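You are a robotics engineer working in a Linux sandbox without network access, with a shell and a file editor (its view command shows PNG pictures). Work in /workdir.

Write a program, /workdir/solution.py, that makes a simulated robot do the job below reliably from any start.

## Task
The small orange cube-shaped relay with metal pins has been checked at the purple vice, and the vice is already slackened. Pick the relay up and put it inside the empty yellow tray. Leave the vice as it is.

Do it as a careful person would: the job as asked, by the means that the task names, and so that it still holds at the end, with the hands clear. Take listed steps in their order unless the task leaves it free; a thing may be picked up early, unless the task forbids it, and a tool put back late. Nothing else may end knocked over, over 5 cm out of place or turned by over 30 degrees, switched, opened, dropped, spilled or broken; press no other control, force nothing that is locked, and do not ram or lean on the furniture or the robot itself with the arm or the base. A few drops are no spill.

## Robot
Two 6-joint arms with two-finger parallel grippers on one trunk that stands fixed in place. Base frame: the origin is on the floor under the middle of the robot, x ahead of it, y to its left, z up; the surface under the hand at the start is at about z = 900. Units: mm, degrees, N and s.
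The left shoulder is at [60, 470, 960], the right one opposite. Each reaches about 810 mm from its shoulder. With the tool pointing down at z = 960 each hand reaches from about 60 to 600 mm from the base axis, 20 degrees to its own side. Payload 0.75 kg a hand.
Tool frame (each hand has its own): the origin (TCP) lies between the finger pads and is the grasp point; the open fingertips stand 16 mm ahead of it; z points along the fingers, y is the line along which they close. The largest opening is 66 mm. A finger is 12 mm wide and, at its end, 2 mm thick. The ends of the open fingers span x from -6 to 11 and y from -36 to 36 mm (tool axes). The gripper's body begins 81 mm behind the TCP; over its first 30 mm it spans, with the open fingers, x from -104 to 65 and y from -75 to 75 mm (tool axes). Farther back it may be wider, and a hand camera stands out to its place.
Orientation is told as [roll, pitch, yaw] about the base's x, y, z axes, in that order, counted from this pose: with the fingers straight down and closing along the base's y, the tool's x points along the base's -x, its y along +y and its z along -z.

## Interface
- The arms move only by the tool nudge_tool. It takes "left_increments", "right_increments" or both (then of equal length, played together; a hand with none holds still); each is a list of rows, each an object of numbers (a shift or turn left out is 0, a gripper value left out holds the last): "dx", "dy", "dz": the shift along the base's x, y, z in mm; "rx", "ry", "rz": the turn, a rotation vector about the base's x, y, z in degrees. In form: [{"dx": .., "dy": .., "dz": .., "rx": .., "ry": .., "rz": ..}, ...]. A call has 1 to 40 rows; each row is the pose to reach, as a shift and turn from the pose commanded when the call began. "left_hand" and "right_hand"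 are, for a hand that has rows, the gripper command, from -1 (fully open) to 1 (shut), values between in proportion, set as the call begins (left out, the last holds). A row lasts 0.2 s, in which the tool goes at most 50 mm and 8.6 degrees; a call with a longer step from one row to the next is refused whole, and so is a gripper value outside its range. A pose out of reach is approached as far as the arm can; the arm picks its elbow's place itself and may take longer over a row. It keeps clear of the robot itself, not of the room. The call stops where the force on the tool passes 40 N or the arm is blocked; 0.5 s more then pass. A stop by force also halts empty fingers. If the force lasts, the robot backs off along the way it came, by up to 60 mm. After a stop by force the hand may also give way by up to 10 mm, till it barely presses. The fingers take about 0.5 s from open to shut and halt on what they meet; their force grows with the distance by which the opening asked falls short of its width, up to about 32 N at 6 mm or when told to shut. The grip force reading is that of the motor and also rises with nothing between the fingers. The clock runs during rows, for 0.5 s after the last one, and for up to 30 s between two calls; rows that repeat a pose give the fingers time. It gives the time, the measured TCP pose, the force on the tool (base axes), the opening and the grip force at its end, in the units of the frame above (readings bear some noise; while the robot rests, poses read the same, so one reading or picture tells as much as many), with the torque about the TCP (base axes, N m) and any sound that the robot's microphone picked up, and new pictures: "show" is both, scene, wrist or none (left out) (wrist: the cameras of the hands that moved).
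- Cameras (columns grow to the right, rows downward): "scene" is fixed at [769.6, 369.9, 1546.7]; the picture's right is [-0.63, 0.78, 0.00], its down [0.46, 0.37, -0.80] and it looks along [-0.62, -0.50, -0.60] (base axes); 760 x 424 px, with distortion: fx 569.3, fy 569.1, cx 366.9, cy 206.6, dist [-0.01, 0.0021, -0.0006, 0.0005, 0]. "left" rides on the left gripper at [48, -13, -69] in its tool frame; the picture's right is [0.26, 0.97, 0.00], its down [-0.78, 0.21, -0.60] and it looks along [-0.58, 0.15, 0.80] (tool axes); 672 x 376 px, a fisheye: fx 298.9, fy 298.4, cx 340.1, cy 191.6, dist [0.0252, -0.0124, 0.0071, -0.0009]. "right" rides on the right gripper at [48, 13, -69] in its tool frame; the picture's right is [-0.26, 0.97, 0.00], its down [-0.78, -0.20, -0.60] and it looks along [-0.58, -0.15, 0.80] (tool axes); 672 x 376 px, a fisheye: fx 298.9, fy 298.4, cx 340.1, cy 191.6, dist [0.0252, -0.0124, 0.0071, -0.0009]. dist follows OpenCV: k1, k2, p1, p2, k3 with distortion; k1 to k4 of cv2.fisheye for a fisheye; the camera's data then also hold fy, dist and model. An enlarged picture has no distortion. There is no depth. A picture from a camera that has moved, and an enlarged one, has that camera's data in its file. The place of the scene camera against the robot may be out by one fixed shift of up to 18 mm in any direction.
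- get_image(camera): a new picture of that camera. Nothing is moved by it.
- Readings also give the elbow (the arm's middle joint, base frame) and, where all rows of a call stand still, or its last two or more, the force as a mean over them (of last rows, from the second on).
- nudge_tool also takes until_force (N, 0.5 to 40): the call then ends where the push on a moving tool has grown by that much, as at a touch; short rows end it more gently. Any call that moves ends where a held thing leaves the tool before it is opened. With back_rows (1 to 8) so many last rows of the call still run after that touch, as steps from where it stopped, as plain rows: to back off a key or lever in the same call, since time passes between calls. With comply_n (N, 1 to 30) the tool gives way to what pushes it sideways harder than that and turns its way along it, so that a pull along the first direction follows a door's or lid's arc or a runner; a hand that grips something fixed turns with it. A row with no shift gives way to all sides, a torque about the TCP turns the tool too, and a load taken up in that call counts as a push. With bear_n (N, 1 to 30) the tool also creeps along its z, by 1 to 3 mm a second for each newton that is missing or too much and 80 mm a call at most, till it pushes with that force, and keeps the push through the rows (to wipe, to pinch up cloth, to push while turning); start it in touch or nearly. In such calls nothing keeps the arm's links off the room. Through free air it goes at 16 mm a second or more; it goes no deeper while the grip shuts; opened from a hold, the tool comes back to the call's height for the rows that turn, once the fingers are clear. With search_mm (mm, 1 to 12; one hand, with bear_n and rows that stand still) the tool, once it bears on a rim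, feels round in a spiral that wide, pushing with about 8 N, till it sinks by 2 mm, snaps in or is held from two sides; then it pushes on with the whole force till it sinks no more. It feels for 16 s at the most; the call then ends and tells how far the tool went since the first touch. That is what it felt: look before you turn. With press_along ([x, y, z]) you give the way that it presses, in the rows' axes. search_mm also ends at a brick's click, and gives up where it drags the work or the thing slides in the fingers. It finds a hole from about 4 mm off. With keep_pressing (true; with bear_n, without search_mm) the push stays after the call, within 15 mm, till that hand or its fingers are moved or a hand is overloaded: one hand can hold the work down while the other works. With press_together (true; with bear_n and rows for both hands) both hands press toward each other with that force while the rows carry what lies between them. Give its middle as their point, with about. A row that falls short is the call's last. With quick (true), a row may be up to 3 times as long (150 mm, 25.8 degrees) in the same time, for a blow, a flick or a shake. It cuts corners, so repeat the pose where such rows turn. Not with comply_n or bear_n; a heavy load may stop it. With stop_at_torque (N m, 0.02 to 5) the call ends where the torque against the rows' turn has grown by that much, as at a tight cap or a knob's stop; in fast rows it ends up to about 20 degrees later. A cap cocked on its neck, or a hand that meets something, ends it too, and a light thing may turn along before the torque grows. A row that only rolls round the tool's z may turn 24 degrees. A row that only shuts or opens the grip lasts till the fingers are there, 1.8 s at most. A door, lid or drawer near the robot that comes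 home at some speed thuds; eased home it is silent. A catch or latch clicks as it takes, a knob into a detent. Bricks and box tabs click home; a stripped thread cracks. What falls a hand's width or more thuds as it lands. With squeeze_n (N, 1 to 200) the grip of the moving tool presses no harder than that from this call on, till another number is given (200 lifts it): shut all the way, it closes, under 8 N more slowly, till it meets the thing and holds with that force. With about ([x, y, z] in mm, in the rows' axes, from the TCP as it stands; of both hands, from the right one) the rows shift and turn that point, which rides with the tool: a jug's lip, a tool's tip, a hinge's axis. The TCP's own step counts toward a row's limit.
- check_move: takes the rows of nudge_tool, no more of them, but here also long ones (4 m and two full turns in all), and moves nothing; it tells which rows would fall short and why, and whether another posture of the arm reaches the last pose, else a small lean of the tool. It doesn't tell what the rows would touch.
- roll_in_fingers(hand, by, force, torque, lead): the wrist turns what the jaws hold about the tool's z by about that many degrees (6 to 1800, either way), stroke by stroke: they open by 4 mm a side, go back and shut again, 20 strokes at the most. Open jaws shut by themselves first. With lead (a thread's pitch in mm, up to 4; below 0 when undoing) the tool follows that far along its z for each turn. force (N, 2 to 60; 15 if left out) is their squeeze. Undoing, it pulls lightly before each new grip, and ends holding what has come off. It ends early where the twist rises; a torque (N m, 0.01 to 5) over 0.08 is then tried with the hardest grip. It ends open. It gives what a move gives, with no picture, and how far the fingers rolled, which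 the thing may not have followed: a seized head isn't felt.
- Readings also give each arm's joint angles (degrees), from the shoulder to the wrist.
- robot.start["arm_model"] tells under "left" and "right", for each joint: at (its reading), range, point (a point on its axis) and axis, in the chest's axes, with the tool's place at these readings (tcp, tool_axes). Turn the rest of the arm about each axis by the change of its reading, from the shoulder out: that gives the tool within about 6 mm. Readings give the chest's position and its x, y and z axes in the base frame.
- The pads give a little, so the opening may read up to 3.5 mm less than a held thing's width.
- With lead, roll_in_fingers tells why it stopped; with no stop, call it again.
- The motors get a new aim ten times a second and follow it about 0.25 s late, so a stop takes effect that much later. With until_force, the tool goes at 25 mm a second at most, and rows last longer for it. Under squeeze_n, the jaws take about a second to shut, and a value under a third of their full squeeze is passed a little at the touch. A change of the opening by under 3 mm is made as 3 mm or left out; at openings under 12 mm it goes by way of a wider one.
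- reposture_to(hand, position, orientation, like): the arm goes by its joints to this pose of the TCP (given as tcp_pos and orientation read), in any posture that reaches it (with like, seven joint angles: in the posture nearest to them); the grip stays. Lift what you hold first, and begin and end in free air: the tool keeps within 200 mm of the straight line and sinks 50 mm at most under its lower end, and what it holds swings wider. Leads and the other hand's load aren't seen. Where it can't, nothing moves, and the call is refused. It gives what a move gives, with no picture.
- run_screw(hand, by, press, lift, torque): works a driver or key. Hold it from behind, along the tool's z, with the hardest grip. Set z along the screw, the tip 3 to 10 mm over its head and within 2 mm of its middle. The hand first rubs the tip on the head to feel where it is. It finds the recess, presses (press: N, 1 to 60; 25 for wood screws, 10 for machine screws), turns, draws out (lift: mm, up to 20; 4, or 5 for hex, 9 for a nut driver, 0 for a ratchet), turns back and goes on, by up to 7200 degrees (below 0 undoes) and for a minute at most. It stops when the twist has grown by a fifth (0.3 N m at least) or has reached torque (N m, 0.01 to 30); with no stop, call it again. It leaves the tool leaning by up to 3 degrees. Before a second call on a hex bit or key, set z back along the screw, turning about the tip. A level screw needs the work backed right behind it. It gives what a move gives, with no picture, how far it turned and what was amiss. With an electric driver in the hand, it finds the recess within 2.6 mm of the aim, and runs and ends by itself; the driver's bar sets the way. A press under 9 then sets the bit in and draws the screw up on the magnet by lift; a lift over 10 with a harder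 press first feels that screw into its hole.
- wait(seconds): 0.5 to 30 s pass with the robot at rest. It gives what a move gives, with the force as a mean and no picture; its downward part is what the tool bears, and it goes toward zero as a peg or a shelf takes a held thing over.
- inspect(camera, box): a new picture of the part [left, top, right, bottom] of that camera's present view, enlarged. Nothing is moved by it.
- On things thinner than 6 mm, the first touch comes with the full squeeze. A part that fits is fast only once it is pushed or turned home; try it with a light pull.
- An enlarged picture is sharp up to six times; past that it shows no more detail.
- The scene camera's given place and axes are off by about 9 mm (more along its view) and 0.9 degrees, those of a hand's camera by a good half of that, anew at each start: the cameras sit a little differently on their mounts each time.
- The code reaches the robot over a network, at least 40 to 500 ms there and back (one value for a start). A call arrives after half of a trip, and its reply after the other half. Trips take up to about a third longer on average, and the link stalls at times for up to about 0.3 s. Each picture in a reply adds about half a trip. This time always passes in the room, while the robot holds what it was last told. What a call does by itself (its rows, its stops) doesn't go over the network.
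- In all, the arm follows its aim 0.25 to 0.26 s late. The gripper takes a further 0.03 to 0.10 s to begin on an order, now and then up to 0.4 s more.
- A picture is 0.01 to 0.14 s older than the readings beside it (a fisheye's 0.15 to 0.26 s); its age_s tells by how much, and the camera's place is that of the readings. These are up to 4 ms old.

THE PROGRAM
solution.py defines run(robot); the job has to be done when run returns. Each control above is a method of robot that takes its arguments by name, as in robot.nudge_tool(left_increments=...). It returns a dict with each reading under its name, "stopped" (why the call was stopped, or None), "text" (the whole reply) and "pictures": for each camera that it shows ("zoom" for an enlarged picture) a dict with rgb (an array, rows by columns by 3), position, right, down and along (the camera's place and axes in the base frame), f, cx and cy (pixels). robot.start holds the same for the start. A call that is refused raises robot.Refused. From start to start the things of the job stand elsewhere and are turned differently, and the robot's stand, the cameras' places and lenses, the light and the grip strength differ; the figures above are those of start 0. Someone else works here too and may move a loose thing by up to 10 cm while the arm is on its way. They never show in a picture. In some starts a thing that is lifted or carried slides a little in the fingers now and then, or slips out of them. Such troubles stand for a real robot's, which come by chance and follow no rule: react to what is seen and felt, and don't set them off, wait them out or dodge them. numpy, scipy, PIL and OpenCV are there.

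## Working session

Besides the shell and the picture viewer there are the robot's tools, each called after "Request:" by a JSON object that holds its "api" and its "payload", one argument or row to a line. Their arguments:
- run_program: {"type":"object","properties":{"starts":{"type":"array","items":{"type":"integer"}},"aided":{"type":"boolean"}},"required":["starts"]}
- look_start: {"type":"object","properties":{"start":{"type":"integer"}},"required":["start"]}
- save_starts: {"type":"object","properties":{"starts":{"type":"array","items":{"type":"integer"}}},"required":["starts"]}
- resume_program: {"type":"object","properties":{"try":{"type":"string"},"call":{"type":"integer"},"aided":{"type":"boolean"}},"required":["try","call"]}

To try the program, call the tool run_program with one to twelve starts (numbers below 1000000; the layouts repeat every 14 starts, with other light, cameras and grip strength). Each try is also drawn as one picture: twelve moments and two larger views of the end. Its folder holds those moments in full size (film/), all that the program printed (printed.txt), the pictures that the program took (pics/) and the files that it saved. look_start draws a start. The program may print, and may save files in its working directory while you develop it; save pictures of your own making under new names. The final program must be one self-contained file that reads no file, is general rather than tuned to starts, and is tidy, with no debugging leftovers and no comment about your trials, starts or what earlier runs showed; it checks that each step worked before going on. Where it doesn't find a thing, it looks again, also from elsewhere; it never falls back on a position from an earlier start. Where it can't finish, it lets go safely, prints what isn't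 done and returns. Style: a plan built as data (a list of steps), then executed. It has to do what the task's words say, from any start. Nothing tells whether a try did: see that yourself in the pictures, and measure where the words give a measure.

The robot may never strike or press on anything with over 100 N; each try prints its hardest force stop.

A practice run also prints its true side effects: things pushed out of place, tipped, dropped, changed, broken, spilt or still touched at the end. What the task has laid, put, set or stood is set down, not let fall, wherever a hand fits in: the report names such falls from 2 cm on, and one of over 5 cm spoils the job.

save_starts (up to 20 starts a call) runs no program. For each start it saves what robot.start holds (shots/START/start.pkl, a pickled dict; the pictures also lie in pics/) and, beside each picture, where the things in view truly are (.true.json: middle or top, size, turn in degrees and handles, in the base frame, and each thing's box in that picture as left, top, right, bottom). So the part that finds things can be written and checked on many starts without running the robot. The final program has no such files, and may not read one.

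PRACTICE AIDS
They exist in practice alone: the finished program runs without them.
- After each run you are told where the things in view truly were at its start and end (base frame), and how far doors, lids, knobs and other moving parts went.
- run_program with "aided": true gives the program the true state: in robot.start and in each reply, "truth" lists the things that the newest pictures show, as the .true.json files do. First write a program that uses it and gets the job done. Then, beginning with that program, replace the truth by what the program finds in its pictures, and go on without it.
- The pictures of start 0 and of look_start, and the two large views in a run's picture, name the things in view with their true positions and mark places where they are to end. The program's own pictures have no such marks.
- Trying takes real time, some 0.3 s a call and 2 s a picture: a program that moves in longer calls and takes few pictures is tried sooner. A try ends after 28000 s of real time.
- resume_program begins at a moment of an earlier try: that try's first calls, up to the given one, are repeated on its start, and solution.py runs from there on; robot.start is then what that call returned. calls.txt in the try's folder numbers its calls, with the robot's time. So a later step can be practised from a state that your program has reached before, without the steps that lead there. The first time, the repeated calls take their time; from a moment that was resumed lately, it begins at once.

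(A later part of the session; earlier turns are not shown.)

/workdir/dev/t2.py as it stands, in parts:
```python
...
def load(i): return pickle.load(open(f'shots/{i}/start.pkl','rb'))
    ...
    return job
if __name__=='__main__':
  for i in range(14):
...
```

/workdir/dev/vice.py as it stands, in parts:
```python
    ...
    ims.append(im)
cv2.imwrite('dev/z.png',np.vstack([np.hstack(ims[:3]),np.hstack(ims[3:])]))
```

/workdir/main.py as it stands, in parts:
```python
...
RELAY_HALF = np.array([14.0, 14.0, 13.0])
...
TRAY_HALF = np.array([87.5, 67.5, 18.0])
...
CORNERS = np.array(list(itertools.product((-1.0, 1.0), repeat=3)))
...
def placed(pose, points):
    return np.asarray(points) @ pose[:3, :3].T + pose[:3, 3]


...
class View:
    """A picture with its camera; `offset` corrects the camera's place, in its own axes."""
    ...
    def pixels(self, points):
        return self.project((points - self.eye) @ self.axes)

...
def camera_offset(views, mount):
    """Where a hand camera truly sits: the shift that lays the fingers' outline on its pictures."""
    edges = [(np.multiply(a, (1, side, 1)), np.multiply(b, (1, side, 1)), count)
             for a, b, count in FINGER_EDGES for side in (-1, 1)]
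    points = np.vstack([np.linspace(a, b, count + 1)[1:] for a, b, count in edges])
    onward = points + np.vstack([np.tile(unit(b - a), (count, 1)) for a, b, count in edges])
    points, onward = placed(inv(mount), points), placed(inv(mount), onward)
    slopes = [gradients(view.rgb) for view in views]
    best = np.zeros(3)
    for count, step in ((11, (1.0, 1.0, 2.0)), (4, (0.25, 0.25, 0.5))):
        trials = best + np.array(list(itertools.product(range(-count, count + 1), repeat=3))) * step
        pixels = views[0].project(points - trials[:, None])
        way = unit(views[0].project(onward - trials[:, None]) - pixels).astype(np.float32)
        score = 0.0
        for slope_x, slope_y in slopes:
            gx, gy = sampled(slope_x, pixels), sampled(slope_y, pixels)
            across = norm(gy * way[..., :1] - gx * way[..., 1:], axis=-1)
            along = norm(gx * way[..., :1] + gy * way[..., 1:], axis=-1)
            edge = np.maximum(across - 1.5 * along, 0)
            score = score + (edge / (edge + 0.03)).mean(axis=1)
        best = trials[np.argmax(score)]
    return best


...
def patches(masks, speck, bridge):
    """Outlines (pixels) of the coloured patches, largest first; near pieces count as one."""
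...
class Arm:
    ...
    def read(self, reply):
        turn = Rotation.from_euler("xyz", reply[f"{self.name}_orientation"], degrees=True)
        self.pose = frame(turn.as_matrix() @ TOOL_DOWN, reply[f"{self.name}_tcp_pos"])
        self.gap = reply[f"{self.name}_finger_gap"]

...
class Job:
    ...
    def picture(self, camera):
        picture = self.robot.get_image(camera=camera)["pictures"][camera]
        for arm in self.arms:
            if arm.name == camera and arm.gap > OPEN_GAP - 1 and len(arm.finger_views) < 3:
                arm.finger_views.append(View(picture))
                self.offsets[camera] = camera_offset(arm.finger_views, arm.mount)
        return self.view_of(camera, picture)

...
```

```bash
cd /workdir; cat > dev/show.py <<'E'
import sys,pickle
exec(open('main.py').read())
def zoomview(L,i):
    # log entry i is a fit; the picture is in the nearest earlier picture call
    j=i
    want='zoom' if L[i][0]=='relay' else None
    while not(L[j][0] in('inspect','get_image') and (L[j][0]=='inspect')==(want=='zoom')): j-=1
    p=list(L[j][2]['pictures'].values())[0]; v=View(p); v.eye=L[i][1][2]['eye']; return v
def draw(v,T,half,masks,args,w=380,text=''):
    im=(255*(v.rgb[:,:,::-1]/255.)**.7).astype(np.uint8).copy()
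    o=patches(masks(v.rgb),*args)
    if o:
        for q in o[0]: im[q[1],q[0]]=(0,255,0)
    if T is not None:
        C=placed(T,CORNERS*half)
        for a in range(8):
            for d in(1,2,4):
                if a&d==0: cv2.polylines(im,[v.pixels(np.linspace(C[a],C[a|d],8)).round().astype(np.int32)],False,(255,200,0),1,cv2.LINE_AA)
    s=w/max(im.shape[:2]); im=cv2.resize(im,None,fx=s,fy=s,interpolation=cv2.INTER_AREA)
    out=np.zeros((w,w,3),np.uint8); out[:im.shape[0],:im.shape[1]]=im[:w,:w]; cv2.putText(out,text,(3,16),0,.55,(255,255,255),1); return out
def sheet(ims,n=4,name='dev/z.png'):
    while len(ims)%n: ims.append(np.zeros_like(ims[0]))
    cv2.imwrite(name,np.vstack([np.hstack(ims[k:k+n]) for k in range(0,len(ims),n)]))
if __name__=='__main__':
    ims=[]
    for a in sys.argv[1:]:
        d,ids=a.split(':'); L=pickle.load(open(f'runs/{d}/log.pkl','rb'))
        for i in map(int,ids.split(',')):
            v=zoomview(L,i)
            ims.append(draw(v,L[i][2],RELAY_HALF,orange,(5,25),text=f'{d} {i}') if L[i][0]=='relay' else draw(v,L[i][2],TRAY_HALF,yellow,(3,15),text=f'{d} {i}'))
    sheet(ims)
E
grep -v "^    t=" runs/006_start12/printed.txt | head -24; grep "relay\[" runs/006_start2/printed.txt | head -4; python3 dev/show.py 006_start12:41,49,54 006_start2:20,24,29,33,38,34,39,47,49
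```

```text
      relay[2] [472.6, 119.4, 1070.5] rot [-3.6, 0.2, 2.9] cost 5.0 agree 0.99 cov 0.96
      tray[4] [585.1, -171.9, 929.9] rot [0.1, 0.1, 41.1] cost 3.3 agree 1.00 cov 1.00
move the free hand aside
close in on the relay
      offset [ 0.    3.25 -7.  ]
      relay[11] [488.7, 133.8, 1073.4] rot [-0.9, -0.9, 3.4] cost 9.0 agree 0.91 cov 1.00
      offset [-0.25  3.25 -7.  ]
      relay[15] [487.9, 130.1, 1071.3] rot [-0.6, -0.8, 3.3] cost 8.0 agree 0.92 cov 0.83
      relay[19] [487.9, 129.9, 1071.3] rot [-0.7, -1.3, 3.3] cost 8.4 agree 0.93 cov 0.88
      relay[23] [486.9, 127.9, 1070.0] rot [-0.4, -2.4, 3.0] cost 12.0 agree 0.93 cov 0.92
      relay[27] [486.5, 127.4, 1069.8] rot [-1.0, -3.0, 2.6] cost 15.4 agree 0.87 cov 1.00
grip the relay
      pad in relay [ 2.2  2.2 -2.7] pins [-1. -0. -0.]
lift the relay
      relay[32] [475.0, 123.1, 1115.0] rot [-6.0, 12.8, -15.6] cost 45.4 agree 0.67 cov 0.62
      pad in relay [13.1 11.5 -5.3] z [ 0.72  0.29 -0.63]
hold the relay out to the other hand
      relay[36] [550.4, 0.6, 1141.6] rot [4.9, -47.9, -85.9] cost 17.3 agree 0.95 cov 0.75
      pad in relay [ 1.1 -0.4 -2.3] z [ 0.6   0.01 -0.8 ]
close in with the other hand
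      offset [-1.75  2.5  -0.5 ]
      relay[41] None cost 70.5 agree 0.47 cov 0.21
Setback: the right camera cannot make out the relay
move the free hand aside
      relay[2] [303.4, 250.5, 1061.8] rot [0.2, -1.4, -0.6] cost 2.5 agree 1.00 cov 1.00
      relay[8] [295.6, 243.5, 1063.8] rot [2.9, -3.9, 0.1] cost 9.4 agree 0.91 cov 0.92
      relay[12] [294.7, 241.3, 1063.7] rot [3.0, -4.2, 0.4] cost 10.2 agree 0.91 cov 0.96
      relay[16] [294.4, 241.0, 1064.2] rot [2.9, -3.8, 0.7] cost 11.6 agree 0.93 cov 0.96
```

View /workdir/dev/z.png

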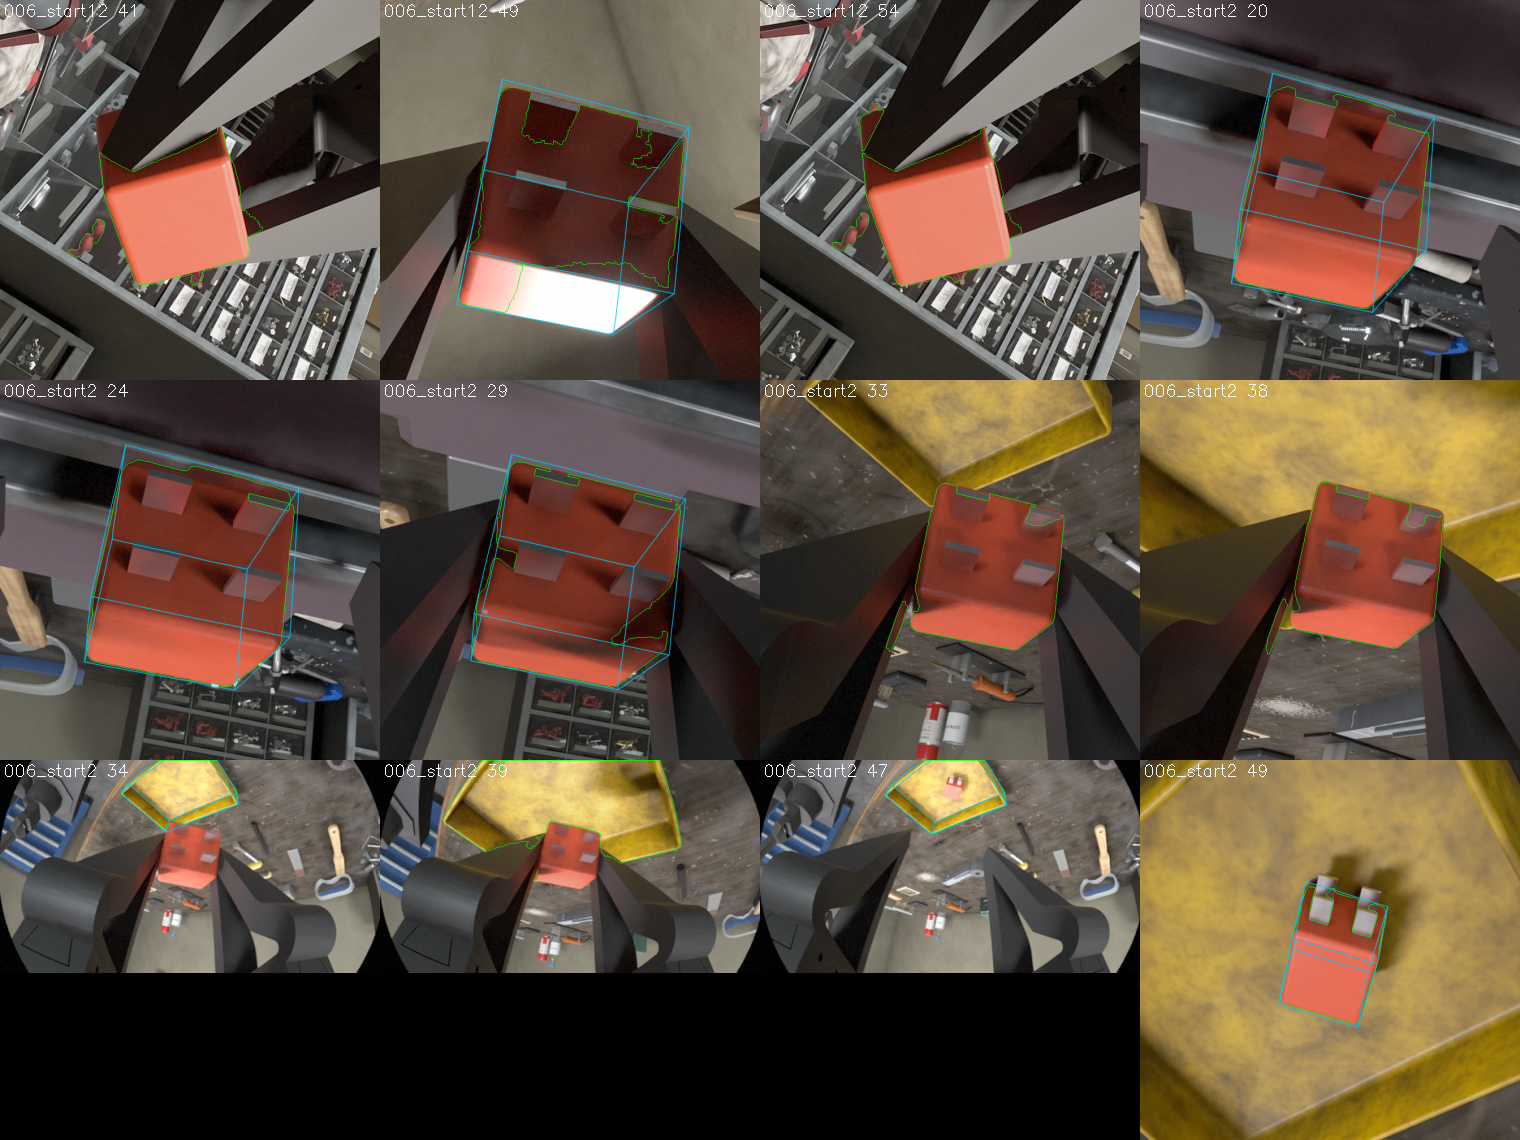

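```bash
cd /workdir && wc -l main.py dev/*.py && sed -n 1,420p main.py
```

```text
   946 main.py
    28 dev/col.py
    20 dev/fing.py
    80 dev/fing2.py
    31 dev/fit1.py
    32 dev/lib.py
    10 dev/mont.py
   362 dev/p1.py
   581 dev/p2.py
    31 dev/show.py
     9 dev/summ.py
    14 dev/t1.py
    22 dev/t2.py
    18 dev/vice.py
    49 dev/wrap.py
  2233 total
"""Take the relay off the vice and set it down inside the yellow tray.

The scene camera gives the rough places; the hand cameras, calibrated against
their own fingers, guide the last stretch.  Where one arm cannot reach both the
relay and the tray, the relay is passed to the other hand.  The plan is a list
of steps; each checks its own result, and a setback leads to a new plan.

Poses are 4 x 4 matrices in the base frame; units are mm, degrees and N.
"""
import itertools
from collections import namedtuple

import cv2
import numpy as np
from numpy.linalg import inv, norm
from scipy.optimize import least_squares
from scipy.spatial.transform import Rotation

# The things.
BENCH_Z = 900.0
RELAY_HALF = np.array([14.0, 14.0, 13.0])
PIN_LENGTH = 8.0
TRAY_HALF = np.array([87.5, 67.5, 18.0])
TRAY_WALL = 3.0
EDGE_RADIUS = 1.5
VICE_TOP = 151.0                            # height of the jaws over the bench
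# Boxes (low corner, high corner) round the vice, from the middle of a relay on its jaws.
VICE_BOXES = np.array([
    [(-38, -68, -55), (36, 58, -13)],       # jaws
    [(-72, -36, -140), (-20, 26, -22)],     # sliding head
    [(-10, -46, -164), (75, 36, -15)],      # neck
    [(60, -46, -164), (182, 36, -52)],      # body and anvil
    [(8, -78, -164), (200, 68, -145)],      # foot
    [(160, -26, -135), (228, 16, -95)],     # slide
    [(-105, -105, -125), (-70, 95, -98)],   # screw bar
], float)

# The hands, in the tool frame.
OPEN_GAP = 66.0
PAD = np.array([3.0, 0.0, 9.0])             # where the middle of the held relay belongs
FINGER_EDGES = (                            # outline of the open +y finger: from, to, samples
    ((8.0, 34.9, 16.0), (18.4, 56.0, -35.0), 24),
    ((-2.1, 33.0, 14.0), (-21.1, 38.2, -40.0), 24),
    ((5.0, 33.0, 15.8), (-2.0, 33.0, 15.4), 4),
)
LOOK_FROM = ((30.0, 0.0, -105.0), (5.0, 0.0, -45.0))    # stops on the way in to a grip
BODY_GAP = (20.0, 31.0)                     # openings that mean a grip on two plain faces
EMPTY_GAP = 15.0
RELEASE_GAP = 46.0

# Motion.
WRIST_REACH = 592.0                         # shoulder to wrist, as planned
FULL_REACH = 602.0                          # the same, at the most
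LINK_RADIUS = 35.0
TRAVEL_Z = BENCH_Z + 225.0
HOVER = 60.0
LIFT = 25.0
MAX_PLANS = 12

UP = np.array([0.0, 0.0, 1.0])
TOOL_DOWN = np.diag([-1.0, 1.0, -1.0])
CORNERS = np.array(list(itertools.product((-1.0, 1.0), repeat=3)))
FACES = np.vstack([np.eye(3), -np.eye(3)])


class Setback(Exception):
    """A step did not give its result, so a new plan is needed."""


class Impasse(Exception):
    """No plan can finish the job."""


# ---------------------------------------------------------------- geometry

def unit(vectors):
    return vectors / norm(vectors, axis=-1, keepdims=True)


def frame(axes, origin):
    pose = np.eye(4)
    pose[:3, :3], pose[:3, 3] = axes, origin
    return pose


def shift(vector):
    return frame(np.eye(3), vector)


def rotation(degrees):
    return Rotation.from_rotvec(degrees, degrees=True).as_matrix()


def rotation_vector(axes):
    return Rotation.from_matrix(axes).as_rotvec(degrees=True)


def placed(pose, points):
    return np.asarray(points) @ pose[:3, :3].T + pose[:3, 3]


def angle(a, b):
    return np.degrees(np.arctan2(norm(np.cross(a, b)), np.dot(a, b)))


def distance(a, b):
    return norm(a[:3, 3] - b[:3, 3])


def nearest_face(pose, direction):
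    """The face normal of a box, in the box's own axes, that points most nearly this way."""
    return FACES[np.argmax(FACES @ pose[:3, :3].T @ direction)]


def levelled(pose, pivot):
    """Turn a sighting of a thing that stands level about the pivot until it is level."""
    top = pose[:3, :3] @ nearest_face(pose, UP)
    axes = rotation(np.degrees(np.cross(top, UP)))
    return frame(axes, pivot - axes @ pivot) @ pose


def grip_on(inward, across, lean):
    """Tool pose in the relay's frame: closing along `across`, leaning from `inward`."""
    axes = np.column_stack([np.cross(across, inward), across, inward]) @ rotation([0, -lean, 0])
    return frame(axes, -axes @ PAD)


# ------------------------------------------------------------------ vision

class View:
    """A picture with its camera; `offset` corrects the camera's place, in its own axes."""

    def __init__(self, picture, offset=(0.0, 0.0, 0.0)):
        self.rgb = picture["rgb"]
        self.axes = np.column_stack([picture["right"], picture["down"], picture["along"]])
        self.stated = frame(self.axes, picture["position"])
        self.eye = placed(self.stated, offset)
        self.focal = np.array([picture["f"], picture.get("fy", picture["f"])])
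        self.centre = np.array([picture["cx"], picture["cy"]])
        self.fisheye = picture.get("model") == "fisheye"
        self.dist = np.array(picture.get("dist", np.zeros(5)), float)

    def project(self, local):
        """Pixels of points given in the camera's axes (hand cameras and enlargements)."""
        if not self.fisheye:
            return self.centre + self.focal * local[..., :2] / local[..., 2:]
        side = norm(local[..., :2], axis=-1, keepdims=True) + 1e-9
        theta = np.arctan2(side, local[..., 2:])
        bent = theta * np.polyval([*self.dist[::-1], 1.0], theta ** 2)
        return self.centre + self.focal * local[..., :2] * bent / side

    def pixels(self, points):
        return self.project((points - self.eye) @ self.axes)

    def rays(self, pixels):
        ideal = ((np.asarray(pixels, float) - self.centre) / self.focal).reshape(-1, 1, 2)
        undistort = cv2.fisheye.undistortPoints if self.fisheye else cv2.undistortPoints
        flat = undistort(ideal, np.eye(3), self.dist).reshape(-1, 2)
        return unit(np.column_stack([flat, np.ones(len(flat))])) @ self.axes.T


def gradients(rgb):
    level = cv2.GaussianBlur(np.log(rgb.astype(np.float32) + 12), (0, 0), 1.2)
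    return cv2.Sobel(level, cv2.CV_32F, 1, 0) / 8, cv2.Sobel(level, cv2.CV_32F, 0, 1) / 8


def sampled(image, pixels):
    return cv2.remap(image, pixels.astype(np.float32), None, cv2.INTER_LINEAR)


def camera_offset(views, mount):
    """Where a hand camera truly sits: the shift that lays the fingers' outline on its pictures."""
    edges = [(np.multiply(a, (1, side, 1)), np.multiply(b, (1, side, 1)), count)
             for a, b, count in FINGER_EDGES for side in (-1, 1)]
    points = np.vstack([np.linspace(a, b, count + 1)[1:] for a, b, count in edges])
    onward = points + np.vstack([np.tile(unit(b - a), (count, 1)) for a, b, count in edges])
    points, onward = placed(inv(mount), points), placed(inv(mount), onward)
    slopes = [gradients(view.rgb) for view in views]
    best = np.zeros(3)
    for count, step in ((11, (1.0, 1.0, 2.0)), (4, (0.25, 0.25, 0.5))):
        trials = best + np.array(list(itertools.product(range(-count, count + 1), repeat=3))) * step
        pixels = views[0].project(points - trials[:, None])
        way = unit(views[0].project(onward - trials[:, None]) - pixels).astype(np.float32)
        score = 0.0
        for slope_x, slope_y in slopes:
            gx, gy = sampled(slope_x, pixels), sampled(slope_y, pixels)
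            across = norm(gy * way[..., :1] - gx * way[..., 1:], axis=-1)
            along = norm(gx * way[..., :1] + gy * way[..., 1:], axis=-1)
            edge = np.maximum(across - 1.5 * along, 0)
            score = score + (edge / (edge + 0.03)).mean(axis=1)
        best = trials[np.argmax(score)]
    return best


def colours(rgb):
    """Red, green, blue and the hue in degrees from red toward yellow."""
    red, green, blue = cv2.split(cv2.GaussianBlur(rgb.astype(np.float32), (0, 0), 0.8))
    return red, green, blue, 60 * (green - blue) / np.maximum(red - np.minimum(green, blue), 1)


def orange(rgb):
    """Masks of what is surely and what is possibly the relay's colour."""
    red, green, _, hue = colours(rgb)
    redness = (red - green) / (red + 10)
    sure = (redness > 0.45) & (hue > -8) & (hue < 19) & (red > 60)
    shaded = (redness > 0.38) & (hue > -12) & (hue < 21) & (red > 30)
    glaring = (red > 215) & (red - green > 40) & (hue > -8) & (hue < 30)
    return sure, shaded | glaring


def yellow(rgb):
    """Masks of what is surely and what is possibly the tray's colour."""
    red, green, blue, hue = colours(rgb)
    depth = (red - blue) / (red + 10)
    sure = (depth > 0.62) & (hue > 37) & (hue < 64) & (red > 60)
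    shaded = (depth > 0.5) & (hue > 35) & (hue < 66) & (red > 30)
    glaring = (depth > 0.28) & (hue > 37) & (hue < 66) & (red > 170)
    return sure, shaded | glaring


def patches(masks, speck, bridge):
    """Outlines (pixels) of the coloured patches, largest first; near pieces count as one."""
    sure, possible = masks
    mask = cv2.morphologyEx(possible.astype(np.uint8), cv2.MORPH_OPEN, np.ones((speck, speck)))
    count, labels = cv2.connectedComponents(mask)
    mask = (np.bincount(labels[sure & (mask > 0)], minlength=count) >= 3 * speck ** 2)[labels]
    count, labels = cv2.connectedComponents(cv2.dilate(mask.astype(np.uint8), np.ones((bridge, bridge))))
    labels = labels * mask
    sizes = np.bincount(labels.ravel(), minlength=count)[1:]
    outlines = []
    for label in np.argsort(-sizes)[:8] + 1:
        pieces, _ = cv2.findContours((labels == label).astype(np.uint8),
                                     cv2.RETR_EXTERNAL, cv2.CHAIN_APPROX_NONE)
        outlines.append(np.vstack(pieces)[:, 0])
    return outlines


def flattened(vectors, sight):
    """Vectors from the eye, projected on the plane square to `sight` at its end."""
    way = unit(sight)
    first = unit(np.cross(way, np.eye(3)[np.argmin(abs(way))]))
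    plane = np.column_stack([first, np.cross(way, first)])
    return norm(sight) * (vectors @ plane) / np.maximum(vectors @ way, 1e-3)[:, None]


def polygon_distance(points, corners):
    """Distance of plane points from the hull of the corners, negative inside."""
    hull = corners[cv2.convexHull(corners.astype(np.float32), returnPoints=False)[:, 0]]
    sides = np.roll(hull, -1, axis=0) - hull
    arms = points[:, None] - hull
    along = np.clip((arms * sides).sum(-1) / (sides ** 2).sum(-1), 0, 1)
    gap = norm(arms - along[..., None] * sides, axis=-1).min(axis=1)
    inside = (sides[:, 0] * arms[..., 1] >= sides[:, 1] * arms[..., 0]).all(axis=1)
    return np.where(inside, -gap, gap)


def outer_rays(view, outline):
    """Rays through an outline, without its notches and its stretches on the picture's border."""
    rays = view.rays(outline)
    flat = flattened(rays, unit(rays.mean(axis=0)) * view.focal[0])
    size = np.array(view.rgb.shape[1::-1])
    keep = (polygon_distance(flat, flat) > -1.0 - 0.012 * np.ptp(flat)) \
        & (outline > 1).all(axis=1) & (outline < size - 2).all(axis=1)
    return rays[keep][::max(1, keep.sum() // 120)]


Fit = namedtuple("Fit", "pose cost agreeing covered")


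def fit_box(eye, rays, guess, half, grain, slack):
    """Fit a box's silhouette to outline rays.

    `grain` is the outline's accuracy (mm); `slack` tells how far the box may well be
    from the guess (three shifts, three turns).  Rays inside the silhouette weigh
    little, since something may hide a part of the box.
    """
    def pose_at(change):
        return frame(rotation(change[3:]) @ guess[:3, :3], guess[:3, 3] + change[:3])

    def misses(change):
        pose = pose_at(change)
        sight = pose[:3, 3] - eye
        corners = placed(pose, CORNERS * (half - EDGE_RADIUS)) - eye
        return polygon_distance(flattened(rays, sight), flattened(corners, sight)) - EDGE_RADIUS

    def residuals(change, scale):
        miss = misses(change)
        width = np.where(miss > 0, 2 * scale, scale)
        eased = np.sign(miss) * width * np.sqrt(np.log1p((miss / width) ** 2))
        return np.concatenate([eased / scale * np.sqrt(40 / len(rays)), change / slack])

    change = np.zeros(6)
    for scale in (5 * grain, grain):
        result = least_squares(residuals, change, args=(scale,), method="lm", ftol=1e-3, max_nfev=200)
        change = result.x
    pose = pose_at(change)
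    close = abs(misses(change)) < 2 * grain
    flat = flattened(rays[close], pose[:3, 3] - eye)
    sectors = np.floor(np.arctan2(flat[:, 1], flat[:, 0]) / (2 * np.pi) * 24)
    return Fit(pose, result.cost, close.mean(), len(set(sectors)) / 24)


def rough_place(view, outline, area):
    """Middle of a thing, judged from its outline and the area (mm2) that it shows."""
    rays = view.rays(cv2.convexHull(outline)[:, 0])
    sight = unit(rays.mean(axis=0))
    hull = cv2.convexHull(flattened(rays, 1000 * sight).astype(np.float32))
    return view.eye + 1000 * sight * np.sqrt(area / max(cv2.contourArea(hull), 1e-3))


def fit_relay(view, axes=None):
    """The relay's pose in an enlarged picture, or None; `axes` is how it is expected to lie."""
    outlines = patches(orange(view.rgb), 5, 25)
    if not outlines:
        return None
    rays = outer_rays(view, outlines[0])
    if len(rays) < 30:
        return None
    middle = rough_place(view, outlines[0], 5.5 * RELAY_HALF[0] ** 2)
    grain = max(0.25, 1.5 * norm(middle - view.eye) / view.focal[0])
    if axes is not None:
        guesses, slack = [axes], (30, 30, 30, 5, 5, 5)
    else:
        guesses = [rotation([0, 0, yaw]) @ rotation([roll, 0, 0])
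                   for roll, most in ((0, 90), (90, 180)) for yaw in range(0, most, 30)]
        slack = (150, 150, 150, 6, 6, 30)
    best = min((fit_box(view.eye, rays, frame(guess, middle), RELAY_HALF, grain, np.array(slack))
                for guess in guesses), key=lambda fit: fit.cost)
    return best.pose if best.agreeing > 0.65 and best.covered > 0.6 else None


def pin_face(view, relay):
    """The face with the pins (a normal in the relay's axes) if the picture shows it, else None."""
    slope = norm(np.concatenate(gradients(view.rgb), axis=-1), axis=-1)
    grid = np.stack(np.meshgrid(*[np.linspace(-9.5, 9.5, 40)] * 2), axis=-1)
    sight = view.eye - relay[:3, 3]
    marks = {}
    for index, face in enumerate(FACES):
        if angle(relay[:3, :3] @ face, view.eye - placed(relay, face * RELAY_HALF)) < 72:
            spots = face * RELAY_HALF + grid @ np.eye(3)[face == 0]
            per_mm = sampled(slope, view.pixels(placed(relay, spots))) * view.focal[0] / norm(sight)
            marks[index] = np.percentile(per_mm, 85)
    busiest = max(marks, key=marks.get)
    return FACES[busiest] if marks[busiest] > 0.35 else None


def fit_tray(view):
    """The tray's pose in a picture, or None."""
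    for outline in patches(yellow(view.rgb), 3, 15)[:3]:
        rays = outer_rays(view, outline) if len(outline) > 120 else []
        if len(rays) < 40:
            continue
        sight = unit(rays.mean(axis=0))
        if sight[2] > -0.2:
            continue
        middle = view.eye + sight * (BENCH_Z + TRAY_HALF[2] - view.eye[2]) / sight[2]
        guesses = [frame(rotation([0, 0, yaw]), middle) for yaw in range(0, 180, 30)]
        grain = max(1.0, 1.2 * norm(middle - view.eye) / view.focal[0])
        tilt = 3.0 if view.fisheye else 0.7
        slack = np.array([100, 100, 15, tilt, tilt, 40])
        best = min((fit_box(view.eye, rays, guess, TRAY_HALF, grain, slack) for guess in guesses),
                   key=lambda fit: fit.cost)
        if best.agreeing > 0.65 and best.covered > 0.5:
            return best.pose
    return None


# ----------------------------------------------------- reach and clearance

def hand_shape(gap):
    """Points on the hand (tool frame) and the room that each of them should be given."""
    fingers = [(x, side * (gap / 2 + 2 + 0.41 * back), 16 - back, 3 + 0.2 * back)
               for back in np.linspace(7, 87, 9) for side in (-1, 1)
               for x in (max(-2 - 0.35 * back, -28), min(8 + 0.2 * back, 28))]
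    body = [(x, y, z, 20) for z in (-81, -120, -170)
            for x in np.linspace(-104, 65, 7) for y in np.linspace(-75, 75, 7)
            if z == -81 or x in (-104, 65) or abs(y) == 75]
    camera = [(48, y, -69, 18) for y in (-13, 13)]
    shape = np.array(fingers + body + camera)
    return shape[:, :3], shape[:, 3]


OPEN_HAND = hand_shape(OPEN_GAP)
NARROW_HAND = hand_shape(RELEASE_GAP)


def relay_shape(pins):
    """Corner points of the relay in its own frame, with the pins' ends where they are known."""
    body = CORNERS * RELAY_HALF
    return body if pins is None else np.vstack([body, CORNERS * 0.6 * RELAY_HALF * (1 - abs(pins))
                                                + pins * (RELAY_HALF + PIN_LENGTH)])


class Arm:
    """One arm: its latest readings, its camera and what it can reach."""

    def __init__(self, name, start):
        model = start["arm_model"][name]
        joints = np.array(model["point"])
        self.name = name
        self.shoulder = joints[1] + start["chest position"]
        self.upper = norm(joints[3] - joints[1])
        self.fore = norm(joints[5] - joints[3])
        self.hand = norm(model["tcp"] - joints[5])
        self.rest = frame(TOOL_DOWN, self.shoulder * (1, 0.94, 1) + (190, 0, 220))
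        self.read(start)
        self.finger_views = [View(start["pictures"][name])]
        self.mount = inv(self.pose) @ self.finger_views[0].stated

    def read(self, reply):
        turn = Rotation.from_euler("xyz", reply[f"{self.name}_orientation"], degrees=True)
        self.pose = frame(turn.as_matrix() @ TOOL_DOWN, reply[f"{self.name}_tcp_pos"])
        self.gap = reply[f"{self.name}_finger_gap"]

    def heading(self, point):
        return np.degrees(np.arctan2(point[1] - self.shoulder[1], point[0] - self.shoulder[0]))

    def wrist(self, pose):
        return pose[:3, 3] - self.hand * pose[:3, 2]
```

```bash
cd /workdir && cat dev/wrap.py dev/show.py
```

```text
# ---- development wrapper
import pickle as _pk, time as _tm
_run = run
_LOG = []
class _Spy:
    def __init__(self, robot): self._r = robot; self.start = robot.start; self.Refused = robot.Refused
    def __getattr__(self, name):
        fn = getattr(self._r, name)
        def call(**kw):
            r = fn(**kw)
            _LOG.append((name, kw, r))
            if name == 'nudge_tool':
                h = 'left' if 'left_increments' in kw else 'right'
                ex = {k: v for k, v in kw.items() if 'incr' not in k}
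                print(f"    t={r['time']} {h[0]} n={len(kw[h+'_increments'])} {r[h+'_tcp_pos']} {r[h+'_orientation']} F={np.round(r[h+'_force']).astype(int).tolist()} gap={r['left_finger_gap']},{r['right_finger_gap']} {ex or ''} {r['stopped'] or ''} {[ (k,v) for k,v in r.items() if 'sound' in k or 'hear' in k] or ''}")
            return r
        return call
_fits = []
_fb = fit_box
def fit_box(*a):
    f = _fb(*a); _fits.append(f); return f
def _desc(T):
    if T is None: return None
    return f"{T[:3,3].round(1).tolist()} rot {rotation_vector(T[:3,:3]).round(1).tolist()}"
def _wrapfit(fn, label):
    def g(view, *a, **k):
        _fits.clear(); T = fn(view, *a, **k)
        b = min(_fits, key=lambda f: f.cost) if _fits else None
        print(f"      {label}[{len(_LOG)}]", _desc(T), b and f"cost {b.cost:.1f} agree {b.agreeing:.2f} cov {b.covered:.2f}")
        _LOG.append((label, (a, k, dict(view.__dict__, rgb=None)), T))
        return T
    return g
fit_relay = _wrapfit(fit_relay, 'relay'); fit_tray = _wrapfit(fit_tray, 'tray')
_co = camera_offset
def camera_offset(*a):
    o = _co(*a); print('      offset', o); return o
_th = Job.take_hold
def _take_hold(self, arm, *a):
    _th(self, arm, *a); print('      pad in relay', placed(self.grip, PAD).round(1), 'pins', self.pins)
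Job.take_hold = _take_hold
_ch = Job.check_hold
def _check_hold(self, *a):
    v = _ch(self, *a); print('      pad in relay', placed(self.grip, PAD).round(1), 'z', self.grip[:3,2].round(2)); return v
Job.check_hold = _check_hold
def run(robot):
    try: _run(_Spy(robot))
    finally: _pk.dump(_LOG, open('log.pkl', 'wb'))
import sys,pickle
exec(open('main.py').read())
def zoomview(L,i):
    # log entry i is a fit; the picture is in the nearest earlier picture call
    j=i
    want='zoom' if L[i][0]=='relay' else None
    while not(L[j][0] in('inspect','get_image') and (L[j][0]=='inspect')==(want=='zoom')): j-=1
    p=list(L[j][2]['pictures'].values())[0]; v=View(p); v.eye=L[i][1][2]['eye']; return v
def draw(v,T,half,masks,args,w=380,text=''):
    im=(255*(v.rgb[:,:,::-1]/255.)**.7).astype(np.uint8).copy()
    o=patches(masks(v.rgb),*args)
    if o:
        for q in o[0]: im[q[1],q[0]]=(0,255,0)
    if T is not None:
        C=placed(T,CORNERS*half)
        for a in range(8):
            for d in(1,2,4):
                if a&d==0: cv2.polylines(im,[v.pixels(np.linspace(C[a],C[a|d],8)).round().astype(np.int32)],False,(255,200,0),1,cv2.LINE_AA)
    s=w/max(im.shape[:2]); im=cv2.resize(im,None,fx=s,fy=s,interpolation=cv2.INTER_AREA)
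    out=np.zeros((w,w,3),np.uint8); out[:im.shape[0],:im.shape[1]]=im[:w,:w]; cv2.putText(out,text,(3,16),0,.55,(255,255,255),1); return out
def sheet(ims,n=4,name='dev/z.png'):
    while len(ims)%n: ims.append(np.zeros_like(ims[0]))
    cv2.imwrite(name,np.vstack([np.hstack(ims[k:k+n]) for k in range(0,len(ims),n)]))
if __name__=='__main__':
    ims=[]
    for a in sys.argv[1:]:
        d,ids=a.split(':'); L=pickle.load(open(f'runs/{d}/log.pkl','rb'))
        for i in map(int,ids.split(',')):
            v=zoomview(L,i)
            ims.append(draw(v,L[i][2],RELAY_HALF,orange,(5,25),text=f'{d} {i}') if L[i][0]=='relay' else draw(v,L[i][2],TRAY_HALF,yellow,(3,15),text=f'{d} {i}'))
    sheet(ims)
```

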